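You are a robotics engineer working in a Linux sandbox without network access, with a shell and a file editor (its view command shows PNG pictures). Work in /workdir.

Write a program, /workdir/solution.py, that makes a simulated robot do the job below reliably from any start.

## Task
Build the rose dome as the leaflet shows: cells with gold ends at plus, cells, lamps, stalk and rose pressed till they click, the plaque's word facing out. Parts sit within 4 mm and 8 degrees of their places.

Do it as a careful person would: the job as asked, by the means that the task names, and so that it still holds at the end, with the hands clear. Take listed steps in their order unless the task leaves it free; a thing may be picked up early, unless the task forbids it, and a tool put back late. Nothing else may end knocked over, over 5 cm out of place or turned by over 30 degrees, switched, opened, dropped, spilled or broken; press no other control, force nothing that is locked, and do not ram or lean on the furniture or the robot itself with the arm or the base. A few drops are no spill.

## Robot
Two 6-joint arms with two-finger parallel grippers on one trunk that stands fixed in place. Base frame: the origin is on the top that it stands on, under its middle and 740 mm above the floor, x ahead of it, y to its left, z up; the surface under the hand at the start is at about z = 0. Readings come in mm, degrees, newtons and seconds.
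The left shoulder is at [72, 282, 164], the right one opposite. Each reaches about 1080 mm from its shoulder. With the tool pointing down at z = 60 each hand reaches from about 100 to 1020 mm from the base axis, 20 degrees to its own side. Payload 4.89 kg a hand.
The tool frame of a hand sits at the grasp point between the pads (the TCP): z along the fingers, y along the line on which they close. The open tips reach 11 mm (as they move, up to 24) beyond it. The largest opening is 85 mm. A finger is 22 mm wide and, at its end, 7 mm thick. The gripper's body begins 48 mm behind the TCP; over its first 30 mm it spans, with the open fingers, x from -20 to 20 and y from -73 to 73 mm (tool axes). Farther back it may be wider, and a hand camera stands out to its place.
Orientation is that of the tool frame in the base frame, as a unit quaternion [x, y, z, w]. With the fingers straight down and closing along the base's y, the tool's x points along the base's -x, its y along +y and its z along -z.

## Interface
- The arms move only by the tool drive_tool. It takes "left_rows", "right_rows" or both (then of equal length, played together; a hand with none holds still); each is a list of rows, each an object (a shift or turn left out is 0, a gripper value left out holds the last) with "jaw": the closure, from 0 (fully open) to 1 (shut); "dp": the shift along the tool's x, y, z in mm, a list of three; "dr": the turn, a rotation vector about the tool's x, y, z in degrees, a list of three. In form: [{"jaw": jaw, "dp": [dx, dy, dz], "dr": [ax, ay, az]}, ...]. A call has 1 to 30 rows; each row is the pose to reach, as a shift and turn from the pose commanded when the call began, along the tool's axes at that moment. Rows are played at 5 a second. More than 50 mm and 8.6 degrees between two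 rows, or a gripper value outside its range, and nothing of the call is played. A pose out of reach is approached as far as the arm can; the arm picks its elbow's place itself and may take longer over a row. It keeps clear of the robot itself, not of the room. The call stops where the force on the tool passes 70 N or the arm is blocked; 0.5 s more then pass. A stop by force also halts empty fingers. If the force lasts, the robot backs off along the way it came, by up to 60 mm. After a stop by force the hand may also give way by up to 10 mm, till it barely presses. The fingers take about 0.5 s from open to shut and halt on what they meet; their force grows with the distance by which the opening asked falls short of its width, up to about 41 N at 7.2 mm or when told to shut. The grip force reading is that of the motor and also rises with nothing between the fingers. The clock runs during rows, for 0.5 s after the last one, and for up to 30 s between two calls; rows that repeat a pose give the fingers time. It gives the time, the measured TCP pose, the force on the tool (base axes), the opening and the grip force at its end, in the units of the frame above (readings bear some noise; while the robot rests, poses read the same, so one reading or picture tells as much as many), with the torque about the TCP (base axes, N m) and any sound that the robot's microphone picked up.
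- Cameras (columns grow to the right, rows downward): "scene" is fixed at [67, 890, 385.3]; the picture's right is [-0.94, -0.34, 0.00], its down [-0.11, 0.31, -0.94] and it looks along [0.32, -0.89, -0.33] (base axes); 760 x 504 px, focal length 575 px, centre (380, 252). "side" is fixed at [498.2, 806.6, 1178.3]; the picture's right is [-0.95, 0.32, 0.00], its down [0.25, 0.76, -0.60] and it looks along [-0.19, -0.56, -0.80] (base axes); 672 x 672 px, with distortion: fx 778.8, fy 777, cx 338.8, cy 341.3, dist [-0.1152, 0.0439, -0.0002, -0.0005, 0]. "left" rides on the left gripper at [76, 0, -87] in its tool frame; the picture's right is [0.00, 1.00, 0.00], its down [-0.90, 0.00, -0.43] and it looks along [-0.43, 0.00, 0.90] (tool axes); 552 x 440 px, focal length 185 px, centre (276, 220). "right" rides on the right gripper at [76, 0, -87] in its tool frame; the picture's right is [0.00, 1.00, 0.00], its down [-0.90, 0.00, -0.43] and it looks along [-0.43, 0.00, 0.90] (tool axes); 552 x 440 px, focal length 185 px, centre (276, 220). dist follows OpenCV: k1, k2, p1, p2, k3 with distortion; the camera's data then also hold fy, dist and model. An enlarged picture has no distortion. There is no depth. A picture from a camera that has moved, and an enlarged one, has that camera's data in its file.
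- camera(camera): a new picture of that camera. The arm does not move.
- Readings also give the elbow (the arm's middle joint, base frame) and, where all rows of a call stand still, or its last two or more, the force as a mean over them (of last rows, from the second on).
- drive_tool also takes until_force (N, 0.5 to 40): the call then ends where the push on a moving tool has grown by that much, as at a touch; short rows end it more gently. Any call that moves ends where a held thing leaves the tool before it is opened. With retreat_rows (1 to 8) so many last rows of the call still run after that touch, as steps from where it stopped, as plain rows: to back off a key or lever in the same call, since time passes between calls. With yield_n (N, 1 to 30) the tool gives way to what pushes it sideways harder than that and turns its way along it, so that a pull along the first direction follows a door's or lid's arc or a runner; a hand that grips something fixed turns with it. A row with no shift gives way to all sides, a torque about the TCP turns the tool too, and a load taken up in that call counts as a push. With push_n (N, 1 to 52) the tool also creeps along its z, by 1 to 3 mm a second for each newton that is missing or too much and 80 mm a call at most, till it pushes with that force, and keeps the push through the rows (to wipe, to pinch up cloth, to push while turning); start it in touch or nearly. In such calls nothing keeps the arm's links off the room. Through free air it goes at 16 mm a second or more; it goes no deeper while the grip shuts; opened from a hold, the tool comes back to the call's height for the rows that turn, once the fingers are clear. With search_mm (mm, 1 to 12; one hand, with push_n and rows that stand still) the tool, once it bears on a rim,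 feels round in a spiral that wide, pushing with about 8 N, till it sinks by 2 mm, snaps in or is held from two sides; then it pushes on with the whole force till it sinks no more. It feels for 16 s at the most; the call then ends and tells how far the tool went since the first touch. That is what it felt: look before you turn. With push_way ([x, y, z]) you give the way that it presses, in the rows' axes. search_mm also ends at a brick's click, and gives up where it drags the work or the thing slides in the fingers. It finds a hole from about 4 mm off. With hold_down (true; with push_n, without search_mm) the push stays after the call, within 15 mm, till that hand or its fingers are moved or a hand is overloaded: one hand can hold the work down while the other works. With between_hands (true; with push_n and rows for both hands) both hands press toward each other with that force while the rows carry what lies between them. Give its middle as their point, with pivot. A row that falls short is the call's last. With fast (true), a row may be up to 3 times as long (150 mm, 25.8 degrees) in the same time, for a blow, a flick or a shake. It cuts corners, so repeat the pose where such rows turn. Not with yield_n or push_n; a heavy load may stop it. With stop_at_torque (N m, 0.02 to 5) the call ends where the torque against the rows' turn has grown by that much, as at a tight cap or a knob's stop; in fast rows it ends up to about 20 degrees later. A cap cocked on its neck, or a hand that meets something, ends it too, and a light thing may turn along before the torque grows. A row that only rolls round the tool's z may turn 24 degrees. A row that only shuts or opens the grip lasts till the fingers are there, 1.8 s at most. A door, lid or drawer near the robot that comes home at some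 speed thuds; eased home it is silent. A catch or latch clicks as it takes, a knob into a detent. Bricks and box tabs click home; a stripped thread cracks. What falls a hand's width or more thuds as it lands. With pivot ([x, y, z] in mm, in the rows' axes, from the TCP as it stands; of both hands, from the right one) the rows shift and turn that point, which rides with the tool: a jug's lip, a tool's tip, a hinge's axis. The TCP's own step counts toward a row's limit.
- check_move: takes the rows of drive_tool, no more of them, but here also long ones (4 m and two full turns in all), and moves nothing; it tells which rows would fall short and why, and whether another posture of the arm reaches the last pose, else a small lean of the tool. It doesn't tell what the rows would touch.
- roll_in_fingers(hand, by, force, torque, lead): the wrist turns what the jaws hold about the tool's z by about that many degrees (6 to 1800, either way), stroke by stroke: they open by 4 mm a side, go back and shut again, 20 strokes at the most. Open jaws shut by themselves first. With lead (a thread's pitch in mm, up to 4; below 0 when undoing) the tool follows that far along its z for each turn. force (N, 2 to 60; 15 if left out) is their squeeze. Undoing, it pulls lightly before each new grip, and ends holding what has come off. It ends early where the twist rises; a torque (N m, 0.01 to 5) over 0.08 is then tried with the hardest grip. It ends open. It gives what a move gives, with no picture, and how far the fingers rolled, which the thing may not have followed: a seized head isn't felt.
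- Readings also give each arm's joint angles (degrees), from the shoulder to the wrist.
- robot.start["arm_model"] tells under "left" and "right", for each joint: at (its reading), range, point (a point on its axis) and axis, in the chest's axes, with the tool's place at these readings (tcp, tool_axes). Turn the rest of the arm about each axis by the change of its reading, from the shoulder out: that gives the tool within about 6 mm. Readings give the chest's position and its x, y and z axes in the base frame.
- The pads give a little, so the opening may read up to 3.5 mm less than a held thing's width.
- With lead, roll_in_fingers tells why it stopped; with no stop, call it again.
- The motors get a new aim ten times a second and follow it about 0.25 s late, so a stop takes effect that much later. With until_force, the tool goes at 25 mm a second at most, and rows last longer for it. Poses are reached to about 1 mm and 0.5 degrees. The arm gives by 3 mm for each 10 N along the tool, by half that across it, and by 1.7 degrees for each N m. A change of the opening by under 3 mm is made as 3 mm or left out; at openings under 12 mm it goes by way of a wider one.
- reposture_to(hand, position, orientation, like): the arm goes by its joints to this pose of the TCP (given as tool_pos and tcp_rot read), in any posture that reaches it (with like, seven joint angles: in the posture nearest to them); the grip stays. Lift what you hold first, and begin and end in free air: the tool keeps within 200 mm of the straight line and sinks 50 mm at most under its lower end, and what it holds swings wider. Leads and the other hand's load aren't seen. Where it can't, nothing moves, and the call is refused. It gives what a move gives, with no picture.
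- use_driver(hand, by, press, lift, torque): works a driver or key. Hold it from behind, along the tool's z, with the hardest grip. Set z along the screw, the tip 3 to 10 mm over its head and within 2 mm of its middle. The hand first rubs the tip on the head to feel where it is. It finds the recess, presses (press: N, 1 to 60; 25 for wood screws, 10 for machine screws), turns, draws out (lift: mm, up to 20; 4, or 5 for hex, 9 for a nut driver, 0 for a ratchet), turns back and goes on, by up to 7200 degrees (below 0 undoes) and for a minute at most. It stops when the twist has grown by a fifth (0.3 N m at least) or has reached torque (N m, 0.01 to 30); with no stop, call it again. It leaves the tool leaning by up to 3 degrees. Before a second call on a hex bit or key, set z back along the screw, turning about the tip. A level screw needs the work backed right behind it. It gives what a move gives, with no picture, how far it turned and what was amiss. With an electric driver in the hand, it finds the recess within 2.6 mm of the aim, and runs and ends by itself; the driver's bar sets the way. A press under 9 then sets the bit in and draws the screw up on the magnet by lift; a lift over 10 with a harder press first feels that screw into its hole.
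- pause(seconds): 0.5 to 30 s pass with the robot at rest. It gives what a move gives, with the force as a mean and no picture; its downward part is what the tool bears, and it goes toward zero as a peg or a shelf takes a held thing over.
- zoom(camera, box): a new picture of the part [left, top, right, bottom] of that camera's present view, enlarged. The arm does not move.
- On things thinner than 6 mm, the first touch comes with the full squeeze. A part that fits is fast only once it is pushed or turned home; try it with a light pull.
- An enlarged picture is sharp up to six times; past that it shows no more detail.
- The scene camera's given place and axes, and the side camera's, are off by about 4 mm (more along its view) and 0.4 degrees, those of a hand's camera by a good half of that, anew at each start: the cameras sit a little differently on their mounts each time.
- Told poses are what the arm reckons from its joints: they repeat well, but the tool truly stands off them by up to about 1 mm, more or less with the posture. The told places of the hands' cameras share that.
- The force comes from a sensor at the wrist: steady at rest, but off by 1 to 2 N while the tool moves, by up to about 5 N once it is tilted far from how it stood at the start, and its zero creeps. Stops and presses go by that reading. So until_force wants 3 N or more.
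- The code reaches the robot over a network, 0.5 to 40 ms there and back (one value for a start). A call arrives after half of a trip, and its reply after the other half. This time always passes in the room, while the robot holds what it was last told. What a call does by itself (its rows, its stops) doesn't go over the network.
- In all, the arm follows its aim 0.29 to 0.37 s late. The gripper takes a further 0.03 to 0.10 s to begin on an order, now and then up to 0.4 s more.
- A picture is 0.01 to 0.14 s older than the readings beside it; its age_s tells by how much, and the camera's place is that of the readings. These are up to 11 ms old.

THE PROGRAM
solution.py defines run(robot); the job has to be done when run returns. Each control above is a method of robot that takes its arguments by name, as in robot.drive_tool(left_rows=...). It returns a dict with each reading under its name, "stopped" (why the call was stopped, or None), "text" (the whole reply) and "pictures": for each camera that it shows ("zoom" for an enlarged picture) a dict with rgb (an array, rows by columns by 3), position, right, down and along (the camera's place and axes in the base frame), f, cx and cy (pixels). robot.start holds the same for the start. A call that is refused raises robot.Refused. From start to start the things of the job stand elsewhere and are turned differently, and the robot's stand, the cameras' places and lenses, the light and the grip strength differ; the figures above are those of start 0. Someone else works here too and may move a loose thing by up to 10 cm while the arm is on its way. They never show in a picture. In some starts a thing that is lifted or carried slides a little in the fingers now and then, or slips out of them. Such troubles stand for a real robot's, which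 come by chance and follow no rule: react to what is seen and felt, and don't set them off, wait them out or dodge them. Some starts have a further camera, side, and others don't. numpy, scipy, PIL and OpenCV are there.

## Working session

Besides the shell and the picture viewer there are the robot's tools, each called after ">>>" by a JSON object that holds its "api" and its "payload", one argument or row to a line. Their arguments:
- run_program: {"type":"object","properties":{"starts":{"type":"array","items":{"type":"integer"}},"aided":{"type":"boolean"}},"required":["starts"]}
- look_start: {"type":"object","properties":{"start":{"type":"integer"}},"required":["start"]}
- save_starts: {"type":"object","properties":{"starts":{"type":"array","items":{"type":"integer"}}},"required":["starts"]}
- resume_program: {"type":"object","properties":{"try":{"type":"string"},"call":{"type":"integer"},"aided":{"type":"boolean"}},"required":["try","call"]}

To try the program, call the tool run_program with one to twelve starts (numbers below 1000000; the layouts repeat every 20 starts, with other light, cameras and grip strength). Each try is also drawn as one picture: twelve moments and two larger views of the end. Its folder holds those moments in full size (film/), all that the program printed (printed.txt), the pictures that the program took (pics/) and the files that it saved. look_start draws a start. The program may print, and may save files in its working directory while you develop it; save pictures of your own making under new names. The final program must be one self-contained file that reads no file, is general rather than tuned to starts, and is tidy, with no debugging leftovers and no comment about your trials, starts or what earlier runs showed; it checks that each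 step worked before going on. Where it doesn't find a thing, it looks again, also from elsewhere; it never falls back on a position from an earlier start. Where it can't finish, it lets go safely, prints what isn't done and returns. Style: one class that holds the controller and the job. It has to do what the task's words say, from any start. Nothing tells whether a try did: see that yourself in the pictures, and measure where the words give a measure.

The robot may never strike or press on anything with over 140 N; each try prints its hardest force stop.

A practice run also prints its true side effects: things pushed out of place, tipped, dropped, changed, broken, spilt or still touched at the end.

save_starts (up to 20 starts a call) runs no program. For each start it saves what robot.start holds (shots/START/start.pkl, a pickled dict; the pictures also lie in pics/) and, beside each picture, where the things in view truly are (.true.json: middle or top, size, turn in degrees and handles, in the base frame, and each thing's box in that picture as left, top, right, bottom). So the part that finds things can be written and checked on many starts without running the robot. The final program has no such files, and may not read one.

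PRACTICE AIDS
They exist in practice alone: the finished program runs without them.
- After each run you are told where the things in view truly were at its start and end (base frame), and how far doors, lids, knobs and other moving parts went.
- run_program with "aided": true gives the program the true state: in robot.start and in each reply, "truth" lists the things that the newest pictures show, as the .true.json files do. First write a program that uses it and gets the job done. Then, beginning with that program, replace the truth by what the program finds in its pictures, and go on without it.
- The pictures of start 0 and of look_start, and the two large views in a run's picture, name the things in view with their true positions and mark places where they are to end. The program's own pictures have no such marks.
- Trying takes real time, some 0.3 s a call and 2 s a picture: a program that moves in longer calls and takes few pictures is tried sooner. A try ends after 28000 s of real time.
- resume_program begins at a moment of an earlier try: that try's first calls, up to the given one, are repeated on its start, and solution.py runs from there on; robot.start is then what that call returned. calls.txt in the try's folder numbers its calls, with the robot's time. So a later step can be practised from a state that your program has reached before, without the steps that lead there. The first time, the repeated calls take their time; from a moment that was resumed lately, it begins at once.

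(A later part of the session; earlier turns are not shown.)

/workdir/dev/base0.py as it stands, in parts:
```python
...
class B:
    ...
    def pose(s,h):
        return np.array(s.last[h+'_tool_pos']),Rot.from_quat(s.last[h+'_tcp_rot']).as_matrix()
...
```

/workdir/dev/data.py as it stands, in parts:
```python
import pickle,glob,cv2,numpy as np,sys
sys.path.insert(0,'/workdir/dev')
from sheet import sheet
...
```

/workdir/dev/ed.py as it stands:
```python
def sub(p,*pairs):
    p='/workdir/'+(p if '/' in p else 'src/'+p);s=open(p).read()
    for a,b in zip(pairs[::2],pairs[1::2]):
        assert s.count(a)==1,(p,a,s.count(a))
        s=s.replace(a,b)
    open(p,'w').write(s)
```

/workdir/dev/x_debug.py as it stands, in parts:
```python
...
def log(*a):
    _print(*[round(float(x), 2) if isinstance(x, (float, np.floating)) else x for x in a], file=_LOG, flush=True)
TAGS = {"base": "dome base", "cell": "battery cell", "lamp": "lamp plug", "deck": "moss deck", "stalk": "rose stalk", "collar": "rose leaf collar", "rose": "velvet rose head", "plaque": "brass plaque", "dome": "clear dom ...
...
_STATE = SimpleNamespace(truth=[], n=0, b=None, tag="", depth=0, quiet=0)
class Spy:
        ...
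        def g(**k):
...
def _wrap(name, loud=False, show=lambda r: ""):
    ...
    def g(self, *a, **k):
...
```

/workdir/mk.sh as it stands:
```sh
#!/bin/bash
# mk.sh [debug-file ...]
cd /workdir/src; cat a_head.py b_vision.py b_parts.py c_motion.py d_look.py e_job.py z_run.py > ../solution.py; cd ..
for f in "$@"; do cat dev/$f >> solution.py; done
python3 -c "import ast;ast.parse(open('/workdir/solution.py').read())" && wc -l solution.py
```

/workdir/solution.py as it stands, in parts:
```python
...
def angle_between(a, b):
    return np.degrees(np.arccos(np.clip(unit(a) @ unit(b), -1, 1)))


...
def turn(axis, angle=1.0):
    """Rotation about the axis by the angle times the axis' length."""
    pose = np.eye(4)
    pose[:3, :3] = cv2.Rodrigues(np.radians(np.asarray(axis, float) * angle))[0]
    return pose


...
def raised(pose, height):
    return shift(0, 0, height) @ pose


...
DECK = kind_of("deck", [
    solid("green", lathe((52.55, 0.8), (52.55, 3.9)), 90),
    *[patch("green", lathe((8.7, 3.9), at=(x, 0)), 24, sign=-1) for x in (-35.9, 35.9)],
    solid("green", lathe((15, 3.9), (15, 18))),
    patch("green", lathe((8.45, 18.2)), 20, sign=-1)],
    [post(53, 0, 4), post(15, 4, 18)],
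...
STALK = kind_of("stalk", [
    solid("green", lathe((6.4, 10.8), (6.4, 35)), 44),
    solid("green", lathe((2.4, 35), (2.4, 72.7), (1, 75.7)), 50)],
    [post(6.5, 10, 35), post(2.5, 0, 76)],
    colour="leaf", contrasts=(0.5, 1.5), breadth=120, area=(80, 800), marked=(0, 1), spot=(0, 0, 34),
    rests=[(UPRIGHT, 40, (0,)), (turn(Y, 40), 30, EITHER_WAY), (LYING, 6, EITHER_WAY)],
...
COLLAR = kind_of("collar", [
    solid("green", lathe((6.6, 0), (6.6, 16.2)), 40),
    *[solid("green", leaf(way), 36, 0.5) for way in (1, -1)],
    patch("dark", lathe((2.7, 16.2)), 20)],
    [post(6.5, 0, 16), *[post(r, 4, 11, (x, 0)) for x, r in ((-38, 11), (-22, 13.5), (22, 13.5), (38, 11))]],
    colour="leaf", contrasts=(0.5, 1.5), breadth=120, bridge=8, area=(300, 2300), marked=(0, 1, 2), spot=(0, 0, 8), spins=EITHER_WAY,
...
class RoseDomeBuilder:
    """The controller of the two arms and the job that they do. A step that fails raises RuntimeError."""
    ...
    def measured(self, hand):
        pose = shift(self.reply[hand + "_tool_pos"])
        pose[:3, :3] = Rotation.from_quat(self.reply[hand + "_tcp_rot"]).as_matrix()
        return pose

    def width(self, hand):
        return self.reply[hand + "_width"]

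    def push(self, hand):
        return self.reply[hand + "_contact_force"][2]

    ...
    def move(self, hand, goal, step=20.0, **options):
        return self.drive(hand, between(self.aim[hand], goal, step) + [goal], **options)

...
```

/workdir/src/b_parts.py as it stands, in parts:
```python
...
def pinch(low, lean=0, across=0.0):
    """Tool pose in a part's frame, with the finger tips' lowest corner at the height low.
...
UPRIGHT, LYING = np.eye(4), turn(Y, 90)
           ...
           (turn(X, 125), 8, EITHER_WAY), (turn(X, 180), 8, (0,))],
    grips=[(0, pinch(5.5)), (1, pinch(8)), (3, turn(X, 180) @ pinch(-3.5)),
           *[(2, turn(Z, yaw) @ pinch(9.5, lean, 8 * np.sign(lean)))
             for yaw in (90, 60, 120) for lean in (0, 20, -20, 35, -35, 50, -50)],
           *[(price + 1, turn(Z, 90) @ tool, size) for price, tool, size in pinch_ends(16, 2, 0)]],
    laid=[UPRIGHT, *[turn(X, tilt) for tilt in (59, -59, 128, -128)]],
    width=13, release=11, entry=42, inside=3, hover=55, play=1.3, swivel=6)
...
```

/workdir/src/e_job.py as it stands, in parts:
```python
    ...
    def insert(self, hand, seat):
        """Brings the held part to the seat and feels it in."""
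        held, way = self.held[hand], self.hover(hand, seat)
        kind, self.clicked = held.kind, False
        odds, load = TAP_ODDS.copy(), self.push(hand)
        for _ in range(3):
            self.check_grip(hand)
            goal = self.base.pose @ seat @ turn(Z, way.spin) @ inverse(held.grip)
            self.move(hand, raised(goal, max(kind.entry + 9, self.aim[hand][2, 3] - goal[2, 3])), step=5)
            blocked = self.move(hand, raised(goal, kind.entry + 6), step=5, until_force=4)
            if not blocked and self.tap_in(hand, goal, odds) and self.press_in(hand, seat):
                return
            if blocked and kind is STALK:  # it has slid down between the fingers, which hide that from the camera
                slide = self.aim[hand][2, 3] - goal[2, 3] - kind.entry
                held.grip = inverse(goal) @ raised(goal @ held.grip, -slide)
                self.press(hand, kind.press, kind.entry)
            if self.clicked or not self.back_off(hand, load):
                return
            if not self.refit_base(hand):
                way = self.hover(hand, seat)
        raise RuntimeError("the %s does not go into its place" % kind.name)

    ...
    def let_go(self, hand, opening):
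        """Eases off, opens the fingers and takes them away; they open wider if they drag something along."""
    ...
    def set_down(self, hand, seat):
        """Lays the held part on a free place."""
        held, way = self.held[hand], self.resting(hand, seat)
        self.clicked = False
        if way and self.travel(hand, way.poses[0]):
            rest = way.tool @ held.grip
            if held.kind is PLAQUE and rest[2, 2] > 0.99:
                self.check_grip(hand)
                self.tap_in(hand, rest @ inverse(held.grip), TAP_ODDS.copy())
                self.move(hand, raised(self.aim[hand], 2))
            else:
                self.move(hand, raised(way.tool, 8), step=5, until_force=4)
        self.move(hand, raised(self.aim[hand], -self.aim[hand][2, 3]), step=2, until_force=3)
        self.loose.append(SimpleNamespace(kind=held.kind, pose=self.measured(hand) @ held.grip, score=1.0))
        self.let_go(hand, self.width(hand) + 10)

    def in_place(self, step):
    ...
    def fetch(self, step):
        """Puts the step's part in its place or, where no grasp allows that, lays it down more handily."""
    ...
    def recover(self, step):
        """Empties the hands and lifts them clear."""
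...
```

```bash
cd /workdir; python3 - <<'E'
import sys; sys.path.insert(0,'/workdir/dev')
from ed import sub
sub('e_job.py', "blocked = self.move(hand, raised(goal, kind.entry + 6), step=5, until_force=4)\n", "blocked = self.move(hand, raised(goal, kind.entry + 6), step=5, until_force=4) or self.push(hand) > load + 2.5\n")
E
cat > dev/x_collar.py <<'E'
# ======== development only: deck, stalk, a collar that is first laid upside down ========
import os as _os
_N = int(_os.getcwd().split("start")[-1])
_c3 = RoseDomeBuilder.carry_out
def _only(self, step):
    if step.kind not in (DECK, STALK, COLLAR): return
    if step.kind is COLLAR:
        laid, direct = COLLAR.laid, RoseDomeBuilder.direct_grasp
        for att in ([turn(X, 59), turn(X, -59)], [turn(X, 128), turn(X, -128)], [turn(X, 180)]):
            COLLAR.laid = att
            RoseDomeBuilder.direct_grasp = lambda *a, **k: None
            try: self.fetch(step)
            except self.troubles as e: log("  @@ prep", e); self.recover(step)
            self.robot.camera(camera="right")
            log("  @@ laid", [(t["centre"], t["tilt"]) for t in _STATE.truth if t["name"] == TAGS["collar"]])
        COLLAR.laid, RoseDomeBuilder.direct_grasp = laid, direct
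    _c3(self, step); log("  @@ ok", step.kind.name)
RoseDomeBuilder.carry_out = _only
_wrap("laying_grasp", show=lambda g: g and "price %.1f tilt %.0f style %d" % (g.price, angle_between(g.tool[:3, 2], -Z), g.style))
print = lambda *a: log("  PRINT", *[str(x)[:110] for x in a])
E
./mk.sh x_debug.py x_collar.py; mkdir -p /tmp/w_start1; cd /tmp/w_start1 && python3 -c "exec(open('/workdir/solution.py').read())"
```

```text
1739 solution.py
```

>>> {"api": "run_program", "payload": {
  "starts": [120,121,122],
  "aided": true
}}

```text
start 120: the program ran to its end; ended at 436 s after 310 calls; force stops 0; side effects: none; picture: runs/066_start120/film.png
truly, at the start (base frame, mm): dome base middle [279.0, 19.0, 15.0], turned -63.0 degrees; moss deck middle [434.0, 261.0, 16.0], turned -2.0 degrees; rose leaf collar middle [355.0, -336.0, 17.0], turned -135.0 degrees; brass plaque middle [255.0, -270.0, 22.0], turned -90.0 degrees; clear dome middle [494.0, -249.0, 88.0], turned -31.0 degrees; battery cell middle [212.0, 399.0, 15.0], turned -81.0 degrees; battery cell middle [226.0, 310.0, 15.0], turned -81.0 degrees; lamp plug middle [342.0, 391.0, 15.0], turned 46.0 degrees; lamp plug middle [354.0, 335.0, 15.0], turned 91.0 degrees; rose stalk middle [335.0, -155.0, 48.0], turned -90.0 degrees; velvet rose head middle [224.0, -167.0, 35.0], turned 142.0 degrees; rose dome leaflet middle [629.0, 70.0, 133.0], turned -90.0 degrees; rose dome trimmings board middle [360.0, -230.0, 11.0], turned -90.0 degrees
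truly, at the end (base frame, mm): dome base middle [280.0, 19.0, 15.0], turned -63.0 degrees; moss deck middle [292.0, 25.0, 33.0], turned -63.0 degrees; rose leaf collar middle [291.0, 25.0, 63.0], turned 117.0 degrees; brass plaque middle [255.0, -270.0, 22.0], turned -90.0 degrees; clear dome middle [494.0, -249.0, 88.0], turned -31.0 degrees; battery cell middle [212.0, 399.0, 15.0], turned -81.0 degrees; battery cell middle [226.0, 310.0, 15.0], turned -81.0 degrees; lamp plug middle [342.0, 391.0, 15.0], turned 46.0 degrees; lamp plug middle [354.0, 335.0, 15.0], turned 91.0 degrees; rose stalk middle [292.0, 26.0, 57.0], turned -80.0 degrees; velvet rose head middle [224.0, -167.0, 35.0], turned 142.0 degrees

start 121: the program ran to its end; ended at 1400 s after 626 calls; force stops 0; side effects: none; picture: runs/066_start121/film.png
truly, at the start (base frame, mm): dome base middle [354.0, 51.0, 15.0], turned 114.0 degrees; moss deck middle [514.0, 370.0, 17.0], turned -87.0 degrees; rose leaf collar middle [343.0, -262.0, 17.0], turned -92.0 degrees; brass plaque middle [263.0, -265.0, 22.0], turned -92.0 degrees; clear dome middle [471.0, -268.0, 88.0], turned -132.0 degrees; battery cell middle [256.0, 410.0, 15.0], turned -96.0 degrees; battery cell middle [246.0, 320.0, 15.0], turned -96.0 degrees; lamp plug middle [356.0, 414.0, 15.0], turned -137.0 degrees; lamp plug middle [337.0, 263.0, 15.0], turned 119.0 degrees; rose stalk middle [347.0, -152.0, 48.0], turned -92.0 degrees; velvet rose head middle [126.0, -207.0, 27.0], turned -137.0 degrees; rose dome leaflet middle [640.0, 66.0, 133.0], turned -89.0 degrees; rose dome trimmings board middle [369.0, -228.0, 11.0], turned -92.0 degrees; rose dome parts board middle [359.0, 354.0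, 10.0], turned -96.0 degrees
truly, at the end (base frame, mm): dome base middle [354.0, 51.0, 15.0], turned 114.0 degrees; moss deck middle [342.0, 45.0, 33.0], turned 114.0 degrees; rose leaf collar middle [420.0, 290.0, 17.0], turned -2.0 degrees; brass plaque middle [263.0, -265.0, 22.0], turned -92.0 degrees; clear dome middle [471.0, -268.0, 88.0], turned -132.0 degrees; battery cell middle [256.0, 410.0, 15.0], turned -96.0 degrees; battery cell middle [246.0, 320.0, 15.0], turned -96.0 degrees; lamp plug middle [356.0, 414.0, 15.0], turned -137.0 degrees; lamp plug middle [337.0, 263.0, 15.0], turned 119.0 degrees; rose stalk middle [342.0, 46.0, 57.0], turned -85.0 degrees; velvet rose head middle [126.0, -207.0, 27.0], turned -137.0 degrees

start 122: the program ran to its end; ended at 386 s after 266 calls; force stops 0; side effects: none; picture: runs/066_start122/film.png
truly, at the start (base frame, mm): dome base middle [279.0, 108.0, 15.0], turned -100.0 degrees; moss deck middle [503.0, 457.0, 17.0], turned 136.0 degrees; rose leaf collar middle [317.0, -308.0, 9.0], turned -179.0 degrees; brass plaque middle [255.0, -220.0, 22.0], turned -90.0 degrees; clear dome middle [432.0, -133.0, 88.0], turned 170.0 degrees; battery cell middle [263.0, 428.0, 15.0], turned -90.0 degrees; battery cell middle [263.0, 338.0, 15.0], turned -90.0 degrees; lamp plug middle [402.0, 527.0, 7.0], turned 110.0 degrees; lamp plug middle [455.0, 241.0, 7.0], turned -178.0 degrees; rose stalk middle [335.0, -105.0, 48.0], turned -90.0 degrees; velvet rose head middle [118.0, -61.0, 27.0], turned 104.0 degrees; rose dome parts board middle [372.0, 383.0, 10.0], turned -90.0 degrees; rose dome leaflet middle [636.0, 57.0, 133.0], turned -90.0 degrees; rose dome trimmings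 board middle [360.0, -180.0, 11.0], turned -90.0 degrees
truly, at the end (base frame, mm): dome base middle [279.0, 108.0, 15.0], turned -100.0 degrees; moss deck middle [293.0, 105.0, 33.0], turned 80.0 degrees; rose leaf collar middle [291.0, 105.0, 64.0], turned 82.0 degrees; brass plaque middle [255.0, -220.0, 22.0], turned -90.0 degrees; clear dome middle [432.0, -133.0, 88.0], turned 170.0 degrees; battery cell middle [263.0, 428.0, 15.0], turned -90.0 degrees; battery cell middle [263.0, 338.0, 15.0], turned -90.0 degrees; lamp plug middle [402.0, 527.0, 7.0], turned 110.0 degrees; lamp plug middle [455.0, 241.0, 7.0], turned -178.0 degrees; rose stalk middle [292.0, 106.0, 58.0], turned -71.0 degrees; velvet rose head middle [118.0, -61.0, 27.0], turned 104.0 degrees
```

```bash
cd /workdir; for s in 120 121 122; do echo == $s; grep -v "^    check" runs/066_start$s/log.txt | grep -E "@@|PRINT|set_down|drag|-> price|examine collar" | cut -c1-170 | uniq | head -60; done
```

```text
== 120
  -> price 0.3 open 42 tilt 8 az -2
  @@ ok deck
  -> price 0.1 open 17 tilt 0 az 30
  @@ ok stalk
  #163 examine collar sup 0.89 moved [-1.   1.2  1.9] [-0.4 -2.4  0.5] [ 354.5 -336.1   16.9] err [-0.5 -0.1 -0.1] tilt 1.0/0 dyaw -0.4
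  #163 examine collar sup 0.87 moved [0. 0. 0.] [ 0.2  0.  -0. ] [ 354.5 -336.1   16.9] err [-0.5 -0.1 -0.1] tilt 1.1/0 dyaw -0.4
  -> price 2.9 tilt 19 style 5
#171 t230 r199 set_down right 
  -> price 2.4 tilt 9 style 8
  @@ laid [([381.0, -460.0, 10.0], 59)]
  #197 examine collar sup 0.75 moved [-0.7 -1.3 -1.6] [ 1.   0.  -0.3] [ 381.2 -459.6   10. ] err [ 0.2  0.4 -0. ] tilt 59.8/59 dyaw -0.3
  #197 examine collar sup 0.73 moved [-0.  0.  0.] [-0.   0.1 -0.2] [ 381.2 -459.6   10. ] err [0.2 0.4 0. ] tilt 59.8/59 dyaw -0.3
  -> price 32.4 tilt 10 style 8
#221 t304 r272 set_down right 
  @@ laid [([380.0, -460.0, 10.0], 59)]
  #245 examine collar sup 0.64 moved [-0.7 -1.2 -1.1] [ 0.5  0.1 -0.5] [ 380.  -460.1   10.4] err [-0.  -0.1  0.4] tilt 58.6/59 dyaw 0.7
  #245 examine collar sup 0.64 moved [ 0. -0.  0.] [-0.  -0.  -0.1] [ 380.  -460.1   10.4] err [-0.  -0.1  0.4] tilt 58.6/59 dyaw 0.7
  -> price 32.4 tilt 9 style 8
#253 t353 r322 set_down right 
  @@ laid [([380.0, -461.0, 10.0], 59)]
  #277 examine collar sup 0.65 moved [ 0.1 -1.3 -1.5] [-1.6  0.4 -0.6] [ 379.9 -460.5   10.5] err [-0.1  0.5  0.5] tilt 57.5/59 dyaw -0.2
  #277 examine collar sup 0.65 moved [-0.  0. -0.] [ 0.4  0.1 -0.5] [ 379.9 -460.6   10.4] err [-0.1  0.4  0.4] tilt 57.8/59 dyaw -0.2
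  -> price 3.6 open 25 tilt 58 az -0
  @@ ok collar
  PRINT Not fitted: cell, cell, lamp, lamp, rose, plaque, dome
== 121
  -> price 0.8 open 42 tilt 8 az 93
  @@ ok deck
  -> price 0.1 open 17 tilt 0 az 30
  @@ ok stalk
  #160 examine collar sup 0.92 moved [-0.3 -1.   3.1] [-0.9 -1.2 -0.4] [ 343.4 -262.1   17.3] err [ 0.4 -0.1  0.3] tilt 0.4/0 dyaw 0.2
  #160 examine collar sup 0.93 moved [-0.  0.  0.] [ 0. -0.  0.] [ 343.4 -262.1   17.3] err [ 0.4 -0.1  0.3] tilt 0.4/0 dyaw 0.2
  -> price 3.3 tilt 35 style 13
#168 t229 r199 set_down right 
  -> price 2.5 tilt 9 style 8
  @@ laid [([339.0, -421.0, 10.0], 57)]
  #193 examine collar sup 0.76 moved [ 0.4 -1.6 -1.5] [-0.   0.4 -1.5] [ 339.3 -421.7   10.2] err [ 0.3 -0.7  0.2] tilt 58.7/57 dyaw 0.4
  #193 examine collar sup 0.77 moved [ 0.  0. -0.] [ 0.1 -0.  -0. ] [ 339.3 -421.7   10.1] err [ 0.3 -0.7  0.1] tilt 58.6/57 dyaw 0.3
  -> price 7.9 tilt 31 style 25
#201 t280 r249 set_down right 
  -> price 7.4 tilt 52 style 2
  !! set_down the right hand was stopped: stopped in row 10 (right hand): the held thing left the tool; the commanded pose is now the measured one
  @@ prep the right hand was stopped: stopped in row 10 (right hand): the held thing left the tool; the commanded pose is now the measured one
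  @@ laid [([333.0, -411.0, 9.0], 180)]
  #234 examine collar sup 0.88 moved [-0.8  0.9  4. ] [ 0.7 -0.5  0. ] [ 333.2 -411.2    7.4] err [ 0.2 -0.2 -1.6] tilt 179.5/180 dyaw -0.3
  #234 examine collar sup 0.86 moved [ 0.  0. -0.] [ 0. -0.  0.] [ 333.2 -411.2    7.3] err [ 0.2 -0.2 -1.7] tilt 179.5/180 dyaw -0.3
  #234 examine collar sup 0.22 moved [-0.  -0.1  0. ] [-0.2  0.2  0.4] [ 328.3 -428.5    7.9] err [ -4.7 -17.5  -1.1] tilt 118.3/180 dyaw -0.8
  -> price 3.4 tilt 0 style 2
#243 t338 r305 set_down right 
  -> price 3.1 tilt 0 style 2
  @@ laid [([379.0, -420.0, 9.0], 180)]
  #268 examine collar sup 0.89 moved [-0.7 -0.9  4. ] [ 0.4 -1.  -0.3] [ 379.5 -420.1    7.6] err [ 0.5 -0.1 -1.4] tilt 180.0/180 dyaw -0.2
  #268 examine collar sup 0.86 moved [-0. -0. -0.] [-0.1  0.   0. ] [ 379.5 -420.1    7.6] err [ 0.5 -0.1 -1.4] tilt 179.8/180 dyaw -0.2
  -> price 21.9 tilt 0 style 2
#276 t399 r369 set_down right 
  #299 examine collar sup 0.87 moved [-0.3 -1.   3.4] [-0.5  0.2  0.1] [ 386.3 -431.9    7.7] err [ 0.3 -0.9 -1.3] tilt 179.7/180 dyaw -0.6
  #299 examine collar sup 0.89 moved [-0.  0. -0.] [ 0.   0.1 -0. ] [ 386.3 -431.9    7.7] err [ 0.3 -0.9 -1.3] tilt 179.9/180 dyaw -0.6
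  -> price 22.1 tilt 0 style 2
#307 t480 r471 set_down right 
  #330 examine collar sup 0.86 moved [-0.7 -0.8  3.8] [ 0.5 -0.3 -0.1] [ 341.  -440.4    7.8] err [ 0.  -0.4 -1.2] tilt 179.4/180 dyaw -0.1
  #330 examine collar sup 0.87 moved [ 0.  0. -0.] [ 0.1 -0.   0. ] [ 341.  -440.4    7.8] err [ 0.  -0.4 -1.2] tilt 179.5/180 dyaw -0.1
  -> price 22.0 tilt 1 style 2
#338 t568 r592 set_down right 
  #361 examine collar sup 0.84 moved [-0.4 -1.2  4. ] [ 0.4 -0.6 -0. ] [ 339.  -433.8    7.5] err [ 0.  -0.8 -1.5] tilt 179.5/180 dyaw 0.3
  #361 examine collar sup 0.85 moved [0. 0. 0.] [ 0. -0.  0.] [ 339.  -433.8    7.5] err [ 0.  -0.8 -1.5] tilt 179.5/180 dyaw 0.3
  -> price 22.0 tilt 0 style 2
#369 t656 r711 set_down right 
  #392 examine collar sup 0.89 moved [-1.2 -1.5  3.4] [0.5 0.3 0.2] [ 386.3 -431.1    7.7] err [ 0.3 -0.1 -1.3] tilt 179.7/180 dyaw 0.2
  #392 examine collar sup 0.9 moved [-0.  0.  0.] [0. 0. 0.] [ 386.3 -431.1    7.7] err [ 0.3 -0.1 -1.3] tilt 179.6/180 dyaw 0.2
  -> price 22.1 tilt 0 style 2
#400 t738 r819 set_down right 
  #423 examine collar sup 0.87 moved [ 0.3 -0.8  4.1] [ 0.7 -0.7 -0.2] [ 340.1 -435.7    7.5] err [ 1.1  0.3 -1.5] tilt 179.4/180 dyaw -0.2
  #423 examine collar sup 0.88 moved [0. 0. 0.] [0.1 0.  0. ] [ 340.1 -435.7    7.5] err [ 1.1  0.3 -1.5] tilt 179.3/180 dyaw -0.2
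  -> price 22.0 tilt 1 style 2
#431 t830 r953 set_down right 
  #454 examine collar sup 0.88 moved [-0.3 -1.2  3.6] [ 0.5 -0.8 -0.2] [ 339.  -429.7    7.9] err [-0.  -0.7 -1.1] tilt 179.7/180 dyaw -0.4
  #454 examine collar sup 0.88 moved [ 0. -0.  0.] [-0.1 -0.  -0. ] [ 339.  -429.7    7.9] err [-0.  -0.7 -1.1] tilt 179.7/180 dyaw -0.4
  -> price 22.0 tilt 0 style 2
  PRINT Trying again: the collar is no longer where it was
  #478 examine collar sup 0.89 moved [ 0.3 -1.2  3.4] [ 0.5 -0.1  0.1] [ 256.7 -425.3    7.7] err [ 0.7 -0.3 -1.3] tilt 179.7/180 dyaw 0.3
  #478 examine collar sup 0.88 moved [ 0.  0. -0.] [0.1 0.1 0. ] [ 256.7 -425.3    7.7] err [ 0.7 -0.3 -1.3] tilt 179.5/180 dyaw 0.3
  -> price 22.1 tilt 0 style 2
#491 t983 r1139 set_down left 
  #515 examine collar sup 0.87 moved [ 0.8 -0.7 -2.9] [ 0.8  2.6 -0.1] [419.5 291.3  15.8] err [-0.5  0.3 -1.2] tilt 179.9/180 dyaw -0.4
  #515 examine collar sup 0.86 moved [ 0. -0.  0.] [-0.1  0.1  0. ] [419.5 291.3  15.8] err [-0.5  0.3 -1.2] tilt 179.8/180 dyaw -0.4
  #515 examine collar sup 0.21 moved [-0.5  0.7  0.5] [ 1.  -0.2  1.3] [435.8 288.7  20.2] err [15.8 -2.3  3.2] tilt 55.4/180 dyaw 5.8
== 122
  -> price 0.7 open 42 tilt 0 az -44
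  @@ ok deck
  -> price 0.8 open 17 tilt 15 az 30
  @@ ok stalk
  #146 examine collar sup 0.81 moved [-0.3  2.7 -2.4] [ 0.  -2.6 -0.5] [ 316.9 -308.4   10.4] err [-0.1 -0.4  1.4] tilt 10.2/9 dyaw -0.3
  #146 examine collar sup 0.79 moved [-0.   0.1  0. ] [ 0.2  0.3 -0. ] [ 316.9 -308.5   10.3] err [-0.1 -0.5  1.3] tilt 10.1/9 dyaw -0.3
  -> price 3.0 tilt 11 style 5
#154 t208 r174 set_down right 
  -> price 3.1 tilt 26 style 22
  @@ laid [([420.0, -219.0, 18.0], 57)]
  #176 examine collar sup 0.8 moved [-1.9  5.   4.5] [ 1.1  1.3 -1.7] [ 419.8 -220.1   18.9] err [-0.2 -1.1  0.9] tilt 58.9/57 dyaw 0.3
  #176 examine collar sup 0.83 moved [ 0.   0.1 -0. ] [ 0.3 -0.1 -0.1] [ 419.8 -220.1   19. ] err [-0.2 -1.1  1. ] tilt 58.9/57 dyaw 0.4
  -> price 33.0 tilt 25 style 22
#185 t263 r227 set_down right 
  @@ laid [([420.0, -220.0, 18.0], 57)]
  #206 examine collar sup 0.84 moved [-2.2  4.7  4.6] [ 0.7  1.1 -1.6] [ 420.1 -220.6   18.5] err [ 0.1 -0.6  0.5] tilt 58.8/57 dyaw -0.3
  #206 examine collar sup 0.84 moved [-0.1  0.   0. ] [ 0.   0.1 -0. ] [ 420.1 -220.6   18.5] err [ 0.1 -0.6  0.5] tilt 58.8/57 dyaw -0.3
  -> price 33.0 tilt 25 style 22
#215 t313 r276 set_down right 
  @@ laid [([419.0, -220.0, 18.0], 57)]
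  #236 examine collar sup 0.79 moved [-2.1  5.3  4.7] [ 0.1  1.9 -2.6] [ 419.2 -221.1   19.3] err [ 0.2 -1.1  1.3] tilt 58.6/57 dyaw 0.7
  #236 examine collar sup 0.8 moved [-0. -0. -0.] [-0.   0.  -0.1] [ 419.2 -221.1   19.3] err [ 0.2 -1.1  1.3] tilt 58.7/57 dyaw 0.7
  -> price 4.2 open 25 tilt 24 az 92
  @@ ok collar
  PRINT Not fitted: cell, cell, lamp, lamp, rose, plaque, dome
```

```bash
cd /workdir; python3 - <<'E'
import sys; sys.path.insert(0,'/workdir/dev')
from ed import sub
sub('b_parts.py', """    grips=[(0, pinch(5.5)), (1, pinch(8)), (3, turn(X, 180) @ pinch(-3.5)),
""", """    grips=[(0, pinch(5.5)), (1, pinch(8)),
           *[(3, turn(X, 180) @ pinch(-8, lean, 10 * np.sign(lean))) for lean in (50, -50, 58, -58)],
""")
sub('b_parts.py', "laid=[UPRIGHT, *[turn(X, tilt) for tilt in (59, -59, 128, -128)]],", "laid=(UPRIGHT, turn(X, 59), turn(X, -59), turn(Y, 72), turn(Y, -72)),")
E
cat > dev/x_collar.py <<'E'
# ======== development only: a collar that is laid upside down ========
import os as _os
_N = int(_os.getcwd().split("start")[-1])
_c3 = RoseDomeBuilder.carry_out
def _tilt(self, what):
    T = []
    for c in ("scene", "right", "left"):
        self.robot.camera(camera=c); T = T or [(t["centre"], t["tilt"]) for t in _STATE.truth if t["name"] == TAGS["collar"]]
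    log("  @@", what, T); return T[0][1] if T else 0
def _once(self, step):
    try: self.fetch(step)
    except self.troubles as e: log("  @@ trouble", e); self.recover(step)
def _only(self, step):
    if step.kind is not COLLAR: return
    laid, grips = COLLAR.laid, COLLAR.grips
    RoseDomeBuilder.direct_grasp = lambda *a, **k: None
    tilt = 0
    for _ in range(7):
        if tilt < 100:
            COLLAR.laid = [turn(Y, 108), turn(Y, -108)] if tilt < 20 else [UPRIGHT]
            COLLAR.grips = [(3, pinch(7, lean, 10 * np.sign(lean)), 13) for lean in (50, -50, 58, -58)] if tilt < 20 else grips
            _once(self, step); tilt = _tilt(self, "prep")
        else:
            COLLAR.laid, COLLAR.grips = laid, grips
            _once(self, step); tilt = _tilt(self, "RIGHTED")
RoseDomeBuilder.carry_out = _only
_wrap("laying_grasp", show=lambda g: g and "price %.1f tilt %.0f style %d" % (g.price, angle_between(g.tool[:3, 2], -Z), g.style))
print = lambda *a: log("  PRINT", *[str(x)[:110] for x in a])
E
./mk.sh x_debug.py x_collar.py; cd /tmp/w_start1 && python3 -c "exec(open('/workdir/solution.py').read())"
```

```text
1748 solution.py
```

>>> {"api": "run_program", "payload": {
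  "starts": [120,121],
  "aided": true
}}

```text
start 120: the program ran to its end; ended at 398 s after 276 calls; force stops 0; side effects: none; picture: runs/067_start120/film.png
truly, at the start (base frame, mm): dome base middle [279.0, 19.0, 15.0], turned -63.0 degrees; moss deck middle [434.0, 261.0, 16.0], turned -2.0 degrees; rose leaf collar middle [355.0, -336.0, 17.0], turned -135.0 degrees; brass plaque middle [255.0, -270.0, 22.0], turned -90.0 degrees; clear dome middle [494.0, -249.0, 88.0], turned -31.0 degrees; battery cell middle [212.0, 399.0, 15.0], turned -81.0 degrees; battery cell middle [226.0, 310.0, 15.0], turned -81.0 degrees; lamp plug middle [342.0, 391.0, 15.0], turned 46.0 degrees; lamp plug middle [354.0, 335.0, 15.0], turned 91.0 degrees; rose stalk middle [335.0, -155.0, 48.0], turned -90.0 degrees; velvet rose head middle [224.0, -167.0, 35.0], turned 142.0 degrees; rose dome leaflet middle [629.0, 70.0, 133.0], turned -90.0 degrees; rose dome trimmings board middle [360.0, -230.0, 11.0], turned -90.0 degrees
truly, at the end (base frame, mm): dome base middle [279.0, 19.0, 15.0], turned -63.0 degrees; moss deck middle [434.0, 261.0, 16.0], turned -2.0 degrees; rose leaf collar middle [424.0, -426.0, 9.0], turned 152.0 degrees; brass plaque middle [255.0, -270.0, 22.0], turned -90.0 degrees; clear dome middle [494.0, -249.0, 88.0], turned -31.0 degrees; battery cell middle [212.0, 399.0, 15.0], turned -81.0 degrees; battery cell middle [226.0, 310.0, 15.0], turned -81.0 degrees; lamp plug middle [342.0, 391.0, 15.0], turned 46.0 degrees; lamp plug middle [354.0, 335.0, 15.0], turned 91.0 degrees; rose stalk middle [335.0, -155.0, 48.0], turned -90.0 degrees; velvet rose head middle [224.0, -167.0, 35.0], turned 142.0 degrees

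start 121: the program ran to its end; ended at 533 s after 304 calls; force stops 0; side effects: none; picture: runs/067_start121/film.png
truly, at the start (base frame, mm): dome base middle [354.0, 51.0, 15.0], turned 114.0 degrees; moss deck middle [514.0, 370.0, 17.0], turned -87.0 degrees; rose leaf collar middle [343.0, -262.0, 17.0], turned -92.0 degrees; brass plaque middle [263.0, -265.0, 22.0], turned -92.0 degrees; clear dome middle [471.0, -268.0, 88.0], turned -132.0 degrees; battery cell middle [256.0, 410.0, 15.0], turned -96.0 degrees; battery cell middle [246.0, 320.0, 15.0], turned -96.0 degrees; lamp plug middle [356.0, 414.0, 15.0], turned -137.0 degrees; lamp plug middle [337.0, 263.0, 15.0], turned 119.0 degrees; rose stalk middle [347.0, -152.0, 48.0], turned -92.0 degrees; velvet rose head middle [126.0, -207.0, 27.0], turned -137.0 degrees; rose dome leaflet middle [640.0, 66.0, 133.0], turned -89.0 degrees; rose dome trimmings board middle [369.0, -228.0, 11.0], turned -92.0 degrees; rose dome parts board middle [359.0, 354.0, 10.0], turned -96.0 degrees
truly, at the end (base frame, mm): dome base middle [354.0, 51.0, 15.0], turned 114.0 degrees; moss deck middle [514.0, 370.0, 17.0], turned -87.0 degrees; rose leaf collar middle [355.0, -386.0, 9.0], turned 23.0 degrees; brass plaque middle [263.0, -265.0, 22.0], turned -92.0 degrees; clear dome middle [471.0, -268.0, 88.0], turned -132.0 degrees; battery cell middle [256.0, 410.0, 15.0], turned -96.0 degrees; battery cell middle [246.0, 320.0, 15.0], turned -96.0 degrees; lamp plug middle [356.0, 414.0, 15.0], turned -137.0 degrees; lamp plug middle [337.0, 263.0, 15.0], turned 119.0 degrees; rose stalk middle [347.0, -152.0, 48.0], turned -92.0 degrees; velvet rose head middle [126.0,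 -207.0, 27.0], turned -137.0 degrees
```

```bash
cd /workdir; for s in 120 121; do echo == $s; grep -v "^    check" runs/067_start$s/log.txt | grep -E "@@|PRINT|set_down|drag|-> price|thud" | cut -c1-170 | uniq | head -60; done
```

```text
== 120
#61 t90 r64 drag right collar
  @@ prep [([355.0, -336.0, 17.0], 0)]
#86 t128 r101 drag right collar
  @@ prep [([355.0, -336.0, 17.0], 0)]
#111 t169 r137 drag right collar
  @@ prep [([355.0, -336.0, 17.0], 0)]
#136 t205 r171 drag right collar
  @@ prep [([362.0, -347.0, 16.0], 77)]
  -> price 3.3 tilt 43 style 9
#200 t294 r231 set_down right 
  -> price 0.1 tilt 0 style 0
  @@ prep [([380.0, -420.0, 9.0], 0)]
  -> price 5.2 tilt 58 style 3
  @@ trouble the collar is no longer where it was
  @@ prep [([316.0, -374.0, 9.0], 0)]
  -> price 5.5 tilt 50 style 1
#259 t368 r283 set_down right 
  -> price 5.0 tilt 50 style 2
  @@ prep [([424.0, -426.0, 9.0], 180)]
  PRINT Not fitted: cell, cell, deck, lamp, lamp, stalk, collar, rose, plaque, dome
== 121
  -> price 5.3 tilt 58 style 3
#69 t109 r63 set_down right 
  -> price 5.0 tilt 50 style 2
  @@ prep [([387.0, -419.0, 9.0], 180)]
  -> price 23.2 tilt 58 style 5
#106 t180 r124 set_down right 
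  -> price 3.7 tilt 58 style 23
  -> price 4.5 tilt 56 style 25
  @@ RIGHTED [([210.0, -351.0, 9.0], 0)]
  -> price 5.8 tilt 50 style 1
#156 t271 r221 set_down right 
  -> price 5.0 tilt 50 style 2
  @@ prep [([386.0, -459.0, 65.0], 122)]
  -> price 23.2 tilt 58 style 5
#193 t344 r283 set_down right 
  -> price 4.2 tilt 56 style 25
  @@ RIGHTED [([359.0, -457.0, 71.0], 59)]
  -> price 2.5 tilt 20 style 15
#228 t401 r332 set_down right 
  -> price 0.1 tilt 0 style 0
  @@ prep [([339.0, -420.0, 9.0], 0)]
  -> price 5.2 tilt 58 style 3
#263 t450 r367 set_down right 
  -> price 5.0 tilt 50 style 2
  @@ prep [([389.0, -400.0, 9.0], 180)]
#292 t491 r416 drag right collar
  @@ RIGHTED [([355.0, -386.0, 9.0], 180)]
  PRINT Not fitted: cell, cell, deck, lamp, lamp, stalk, collar, rose, plaque, dome
```

```bash
cd /workdir; python3 - <<'E'
import sys; sys.path.insert(0,'/workdir/dev')
from ed import sub
sub('e_job.py', """        self.loose.append(SimpleNamespace(kind=held.kind, pose=self.measured(hand) @ held.grip, score=1.0))
        self.let_go(hand, self.width(hand) + 10)
""", """        pose = self.measured(hand) @ held.grip
        self.loose.append(SimpleNamespace(kind=held.kind, pose=pose, score=1.0))
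        on_leaf_tip = held.kind is COLLAR and abs(pose[2, 0]) > 0.5  # its upper leaf has to fall through between the fingers
        self.let_go(hand, self.width(hand) + (26 if on_leaf_tip else 10))
""")
E
sed -i 's/range(7)/range(6)/' dev/x_collar.py
./mk.sh x_debug.py x_collar.py; cd /tmp/w_start1 && python3 -c "exec(open('/workdir/solution.py').read())"
```

```text
1750 solution.py
```

>>> {"api": "run_program", "payload": {
  "starts": [121,122],
  "aided": true
}}

```text
start 121: the program ran to its end; ended at 377 s after 245 calls; force stops 0; side effects: none; picture: runs/068_start121/film.png
truly, at the start (base frame, mm): dome base middle [354.0, 51.0, 15.0], turned 114.0 degrees; moss deck middle [514.0, 370.0, 17.0], turned -87.0 degrees; rose leaf collar middle [343.0, -262.0, 17.0], turned -92.0 degrees; brass plaque middle [263.0, -265.0, 22.0], turned -92.0 degrees; clear dome middle [471.0, -268.0, 88.0], turned -132.0 degrees; battery cell middle [256.0, 410.0, 15.0], turned -96.0 degrees; battery cell middle [246.0, 320.0, 15.0], turned -96.0 degrees; lamp plug middle [356.0, 414.0, 15.0], turned -137.0 degrees; lamp plug middle [337.0, 263.0, 15.0], turned 119.0 degrees; rose stalk middle [347.0, -152.0, 48.0], turned -92.0 degrees; velvet rose head middle [126.0, -207.0, 27.0], turned -137.0 degrees; rose dome leaflet middle [640.0, 66.0, 133.0], turned -89.0 degrees; rose dome trimmings board middle [369.0, -228.0, 11.0], turned -92.0 degrees; rose dome parts board middle [359.0, 354.0, 10.0], turned -96.0 degrees
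truly, at the end (base frame, mm): dome base middle [354.0, 51.0, 15.0], turned 114.0 degrees; moss deck middle [514.0, 370.0, 17.0], turned -87.0 degrees; rose leaf collar middle [350.0, -388.0, 9.0], turned -52.0 degrees; brass plaque middle [263.0, -265.0, 22.0], turned -92.0 degrees; clear dome middle [471.0, -268.0, 88.0], turned -132.0 degrees; battery cell middle [256.0, 410.0, 15.0], turned -96.0 degrees; battery cell middle [246.0, 320.0, 15.0], turned -96.0 degrees; lamp plug middle [356.0, 414.0, 15.0], turned -137.0 degrees; lamp plug middle [337.0, 263.0, 15.0], turned 119.0 degrees; rose stalk middle [347.0, -152.0, 48.0], turned -92.0 degrees; velvet rose head middle [126.0, -207.0, 27.0], turned -137.0 degrees

start 122: the program ran to its end; ended at 411 s after 273 calls; force stops 0; side effects: none; picture: runs/068_start122/film.png
truly, at the start (base frame, mm): dome base middle [279.0, 108.0, 15.0], turned -100.0 degrees; moss deck middle [503.0, 457.0, 17.0], turned 136.0 degrees; rose leaf collar middle [317.0, -308.0, 9.0], turned -179.0 degrees; brass plaque middle [255.0, -220.0, 22.0], turned -90.0 degrees; clear dome middle [432.0, -133.0, 88.0], turned 170.0 degrees; battery cell middle [263.0, 428.0, 15.0], turned -90.0 degrees; battery cell middle [263.0, 338.0, 15.0], turned -90.0 degrees; lamp plug middle [402.0, 527.0, 7.0], turned 110.0 degrees; lamp plug middle [455.0, 241.0, 7.0], turned -178.0 degrees; rose stalk middle [335.0, -105.0, 48.0], turned -90.0 degrees; velvet rose head middle [118.0, -61.0, 27.0], turned 104.0 degrees; rose dome parts board middle [372.0, 383.0, 10.0], turned -90.0 degrees; rose dome leaflet middle [636.0, 57.0, 133.0], turned -90.0 degrees; rose dome trimmings board middle [360.0,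 -180.0, 11.0], turned -90.0 degrees
truly, at the end (base frame, mm): dome base middle [279.0, 108.0, 15.0], turned -100.0 degrees; moss deck middle [503.0, 457.0, 17.0], turned 136.0 degrees; rose leaf collar middle [420.0, -220.0, 17.0], turned 0.0 degrees; brass plaque middle [255.0, -220.0, 22.0], turned -90.0 degrees; clear dome middle [432.0, -133.0, 88.0], turned 170.0 degrees; battery cell middle [263.0, 428.0, 15.0], turned -90.0 degrees; battery cell middle [263.0, 338.0, 15.0], turned -90.0 degrees; lamp plug middle [402.0, 527.0, 7.0], turned 110.0 degrees; lamp plug middle [456.0, 241.0, 7.0], turned -179.0 degrees; rose stalk middle [335.0, -105.0, 48.0], turned -90.0 degrees; velvet rose head middle [118.0, -61.0, 27.0], turned 104.0 degrees
```

```bash
cd /workdir; for s in 121 122; do echo == $s; grep -v "^    check" runs/068_start$s/log.txt | grep -E "@@|PRINT|set_down|drag|-> price|thud" | cut -c1-170 | uniq | head -60; done
```

```text
== 121
  -> price 5.3 tilt 58 style 3
#69 t107 r64 set_down right 
  -> price 5.0 tilt 50 style 2
  @@ prep [([375.0, -434.0, 10.0], 59)]
  -> price 3.0 tilt 25 style 9
#107 t163 r104 set_down right 
  -> price 0.1 tilt 0 style 0
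  @@ prep [([380.0, -420.0, 9.0], 0)]
  -> price 5.2 tilt 58 style 3
#143 t214 r141 set_down right 
  -> price 5.0 tilt 50 style 2
  @@ prep [([368.0, -377.0, 9.0], 0)]
#172 t254 r180 drag right collar
  @@ prep [([390.0, -415.0, 9.0], 0)]
#197 t296 r219 drag right collar
  @@ prep [([409.0, -450.0, 9.0], 0)]
  -> price 5.6 tilt 50 style 1
#230 t351 r256 set_down right 
  -> price 5.2 tilt 50 style 3
  @@ prep [([350.0, -388.0, 9.0], 180)]
  PRINT Not fitted: cell, cell, deck, lamp, lamp, stalk, collar, rose, plaque, dome
== 122
  -> price 5.3 tilt 61 style 3
#69 t106 r63 set_down right 
  -> price 5.2 tilt 50 style 2
  @@ prep [([402.0, -266.0, 18.0], 57)]
  -> price 2.9 tilt 22 style 10
#104 t155 r98 set_down right 
  -> price 3.0 tilt 20 style 7
  @@ prep [([420.0, -220.0, 17.0], 0)]
  -> price 5.8 tilt 59 style 3
#139 t212 r139 set_down left 
  -> price 5.1 tilt 50 style 2
  @@ prep [([445.0, 211.0, 9.0], 9)]
  -> price 5.2 tilt 50 style 3
#176 t269 r181 set_down left 
  -> price 5.1 tilt 50 style 2
  @@ prep [([377.0, 211.0, 9.0], 0)]
  -> price 6.0 tilt 50 style 1
#223 t334 r228 set_down right 
  -> price 5.2 tilt 50 style 2
  @@ prep [([404.0, -262.0, 18.0], 57)]
  -> price 2.8 tilt 23 style 10
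#259 t389 r272 set_down right 
  -> price 3.0 tilt 20 style 7
  @@ prep [([420.0, -220.0, 17.0], 0)]
  PRINT Not fitted: cell, cell, deck, lamp, lamp, stalk, collar, rose, plaque, dome
```

```bash
cd /workdir; ./mk.sh; rm -rf src_bak9; cp -r src src_bak9; cd /tmp/w_start1 && python3 -c "exec(open('/workdir/solution.py').read())"; python3 -m pyflakes /workdir/solution.py 2>&1 | head; df -h /workdir | tail -1
```

```text
1609 solution.py
python3.13: No module named pyflakes
/dev/vda        252G  6.7G   75G   9% /
```

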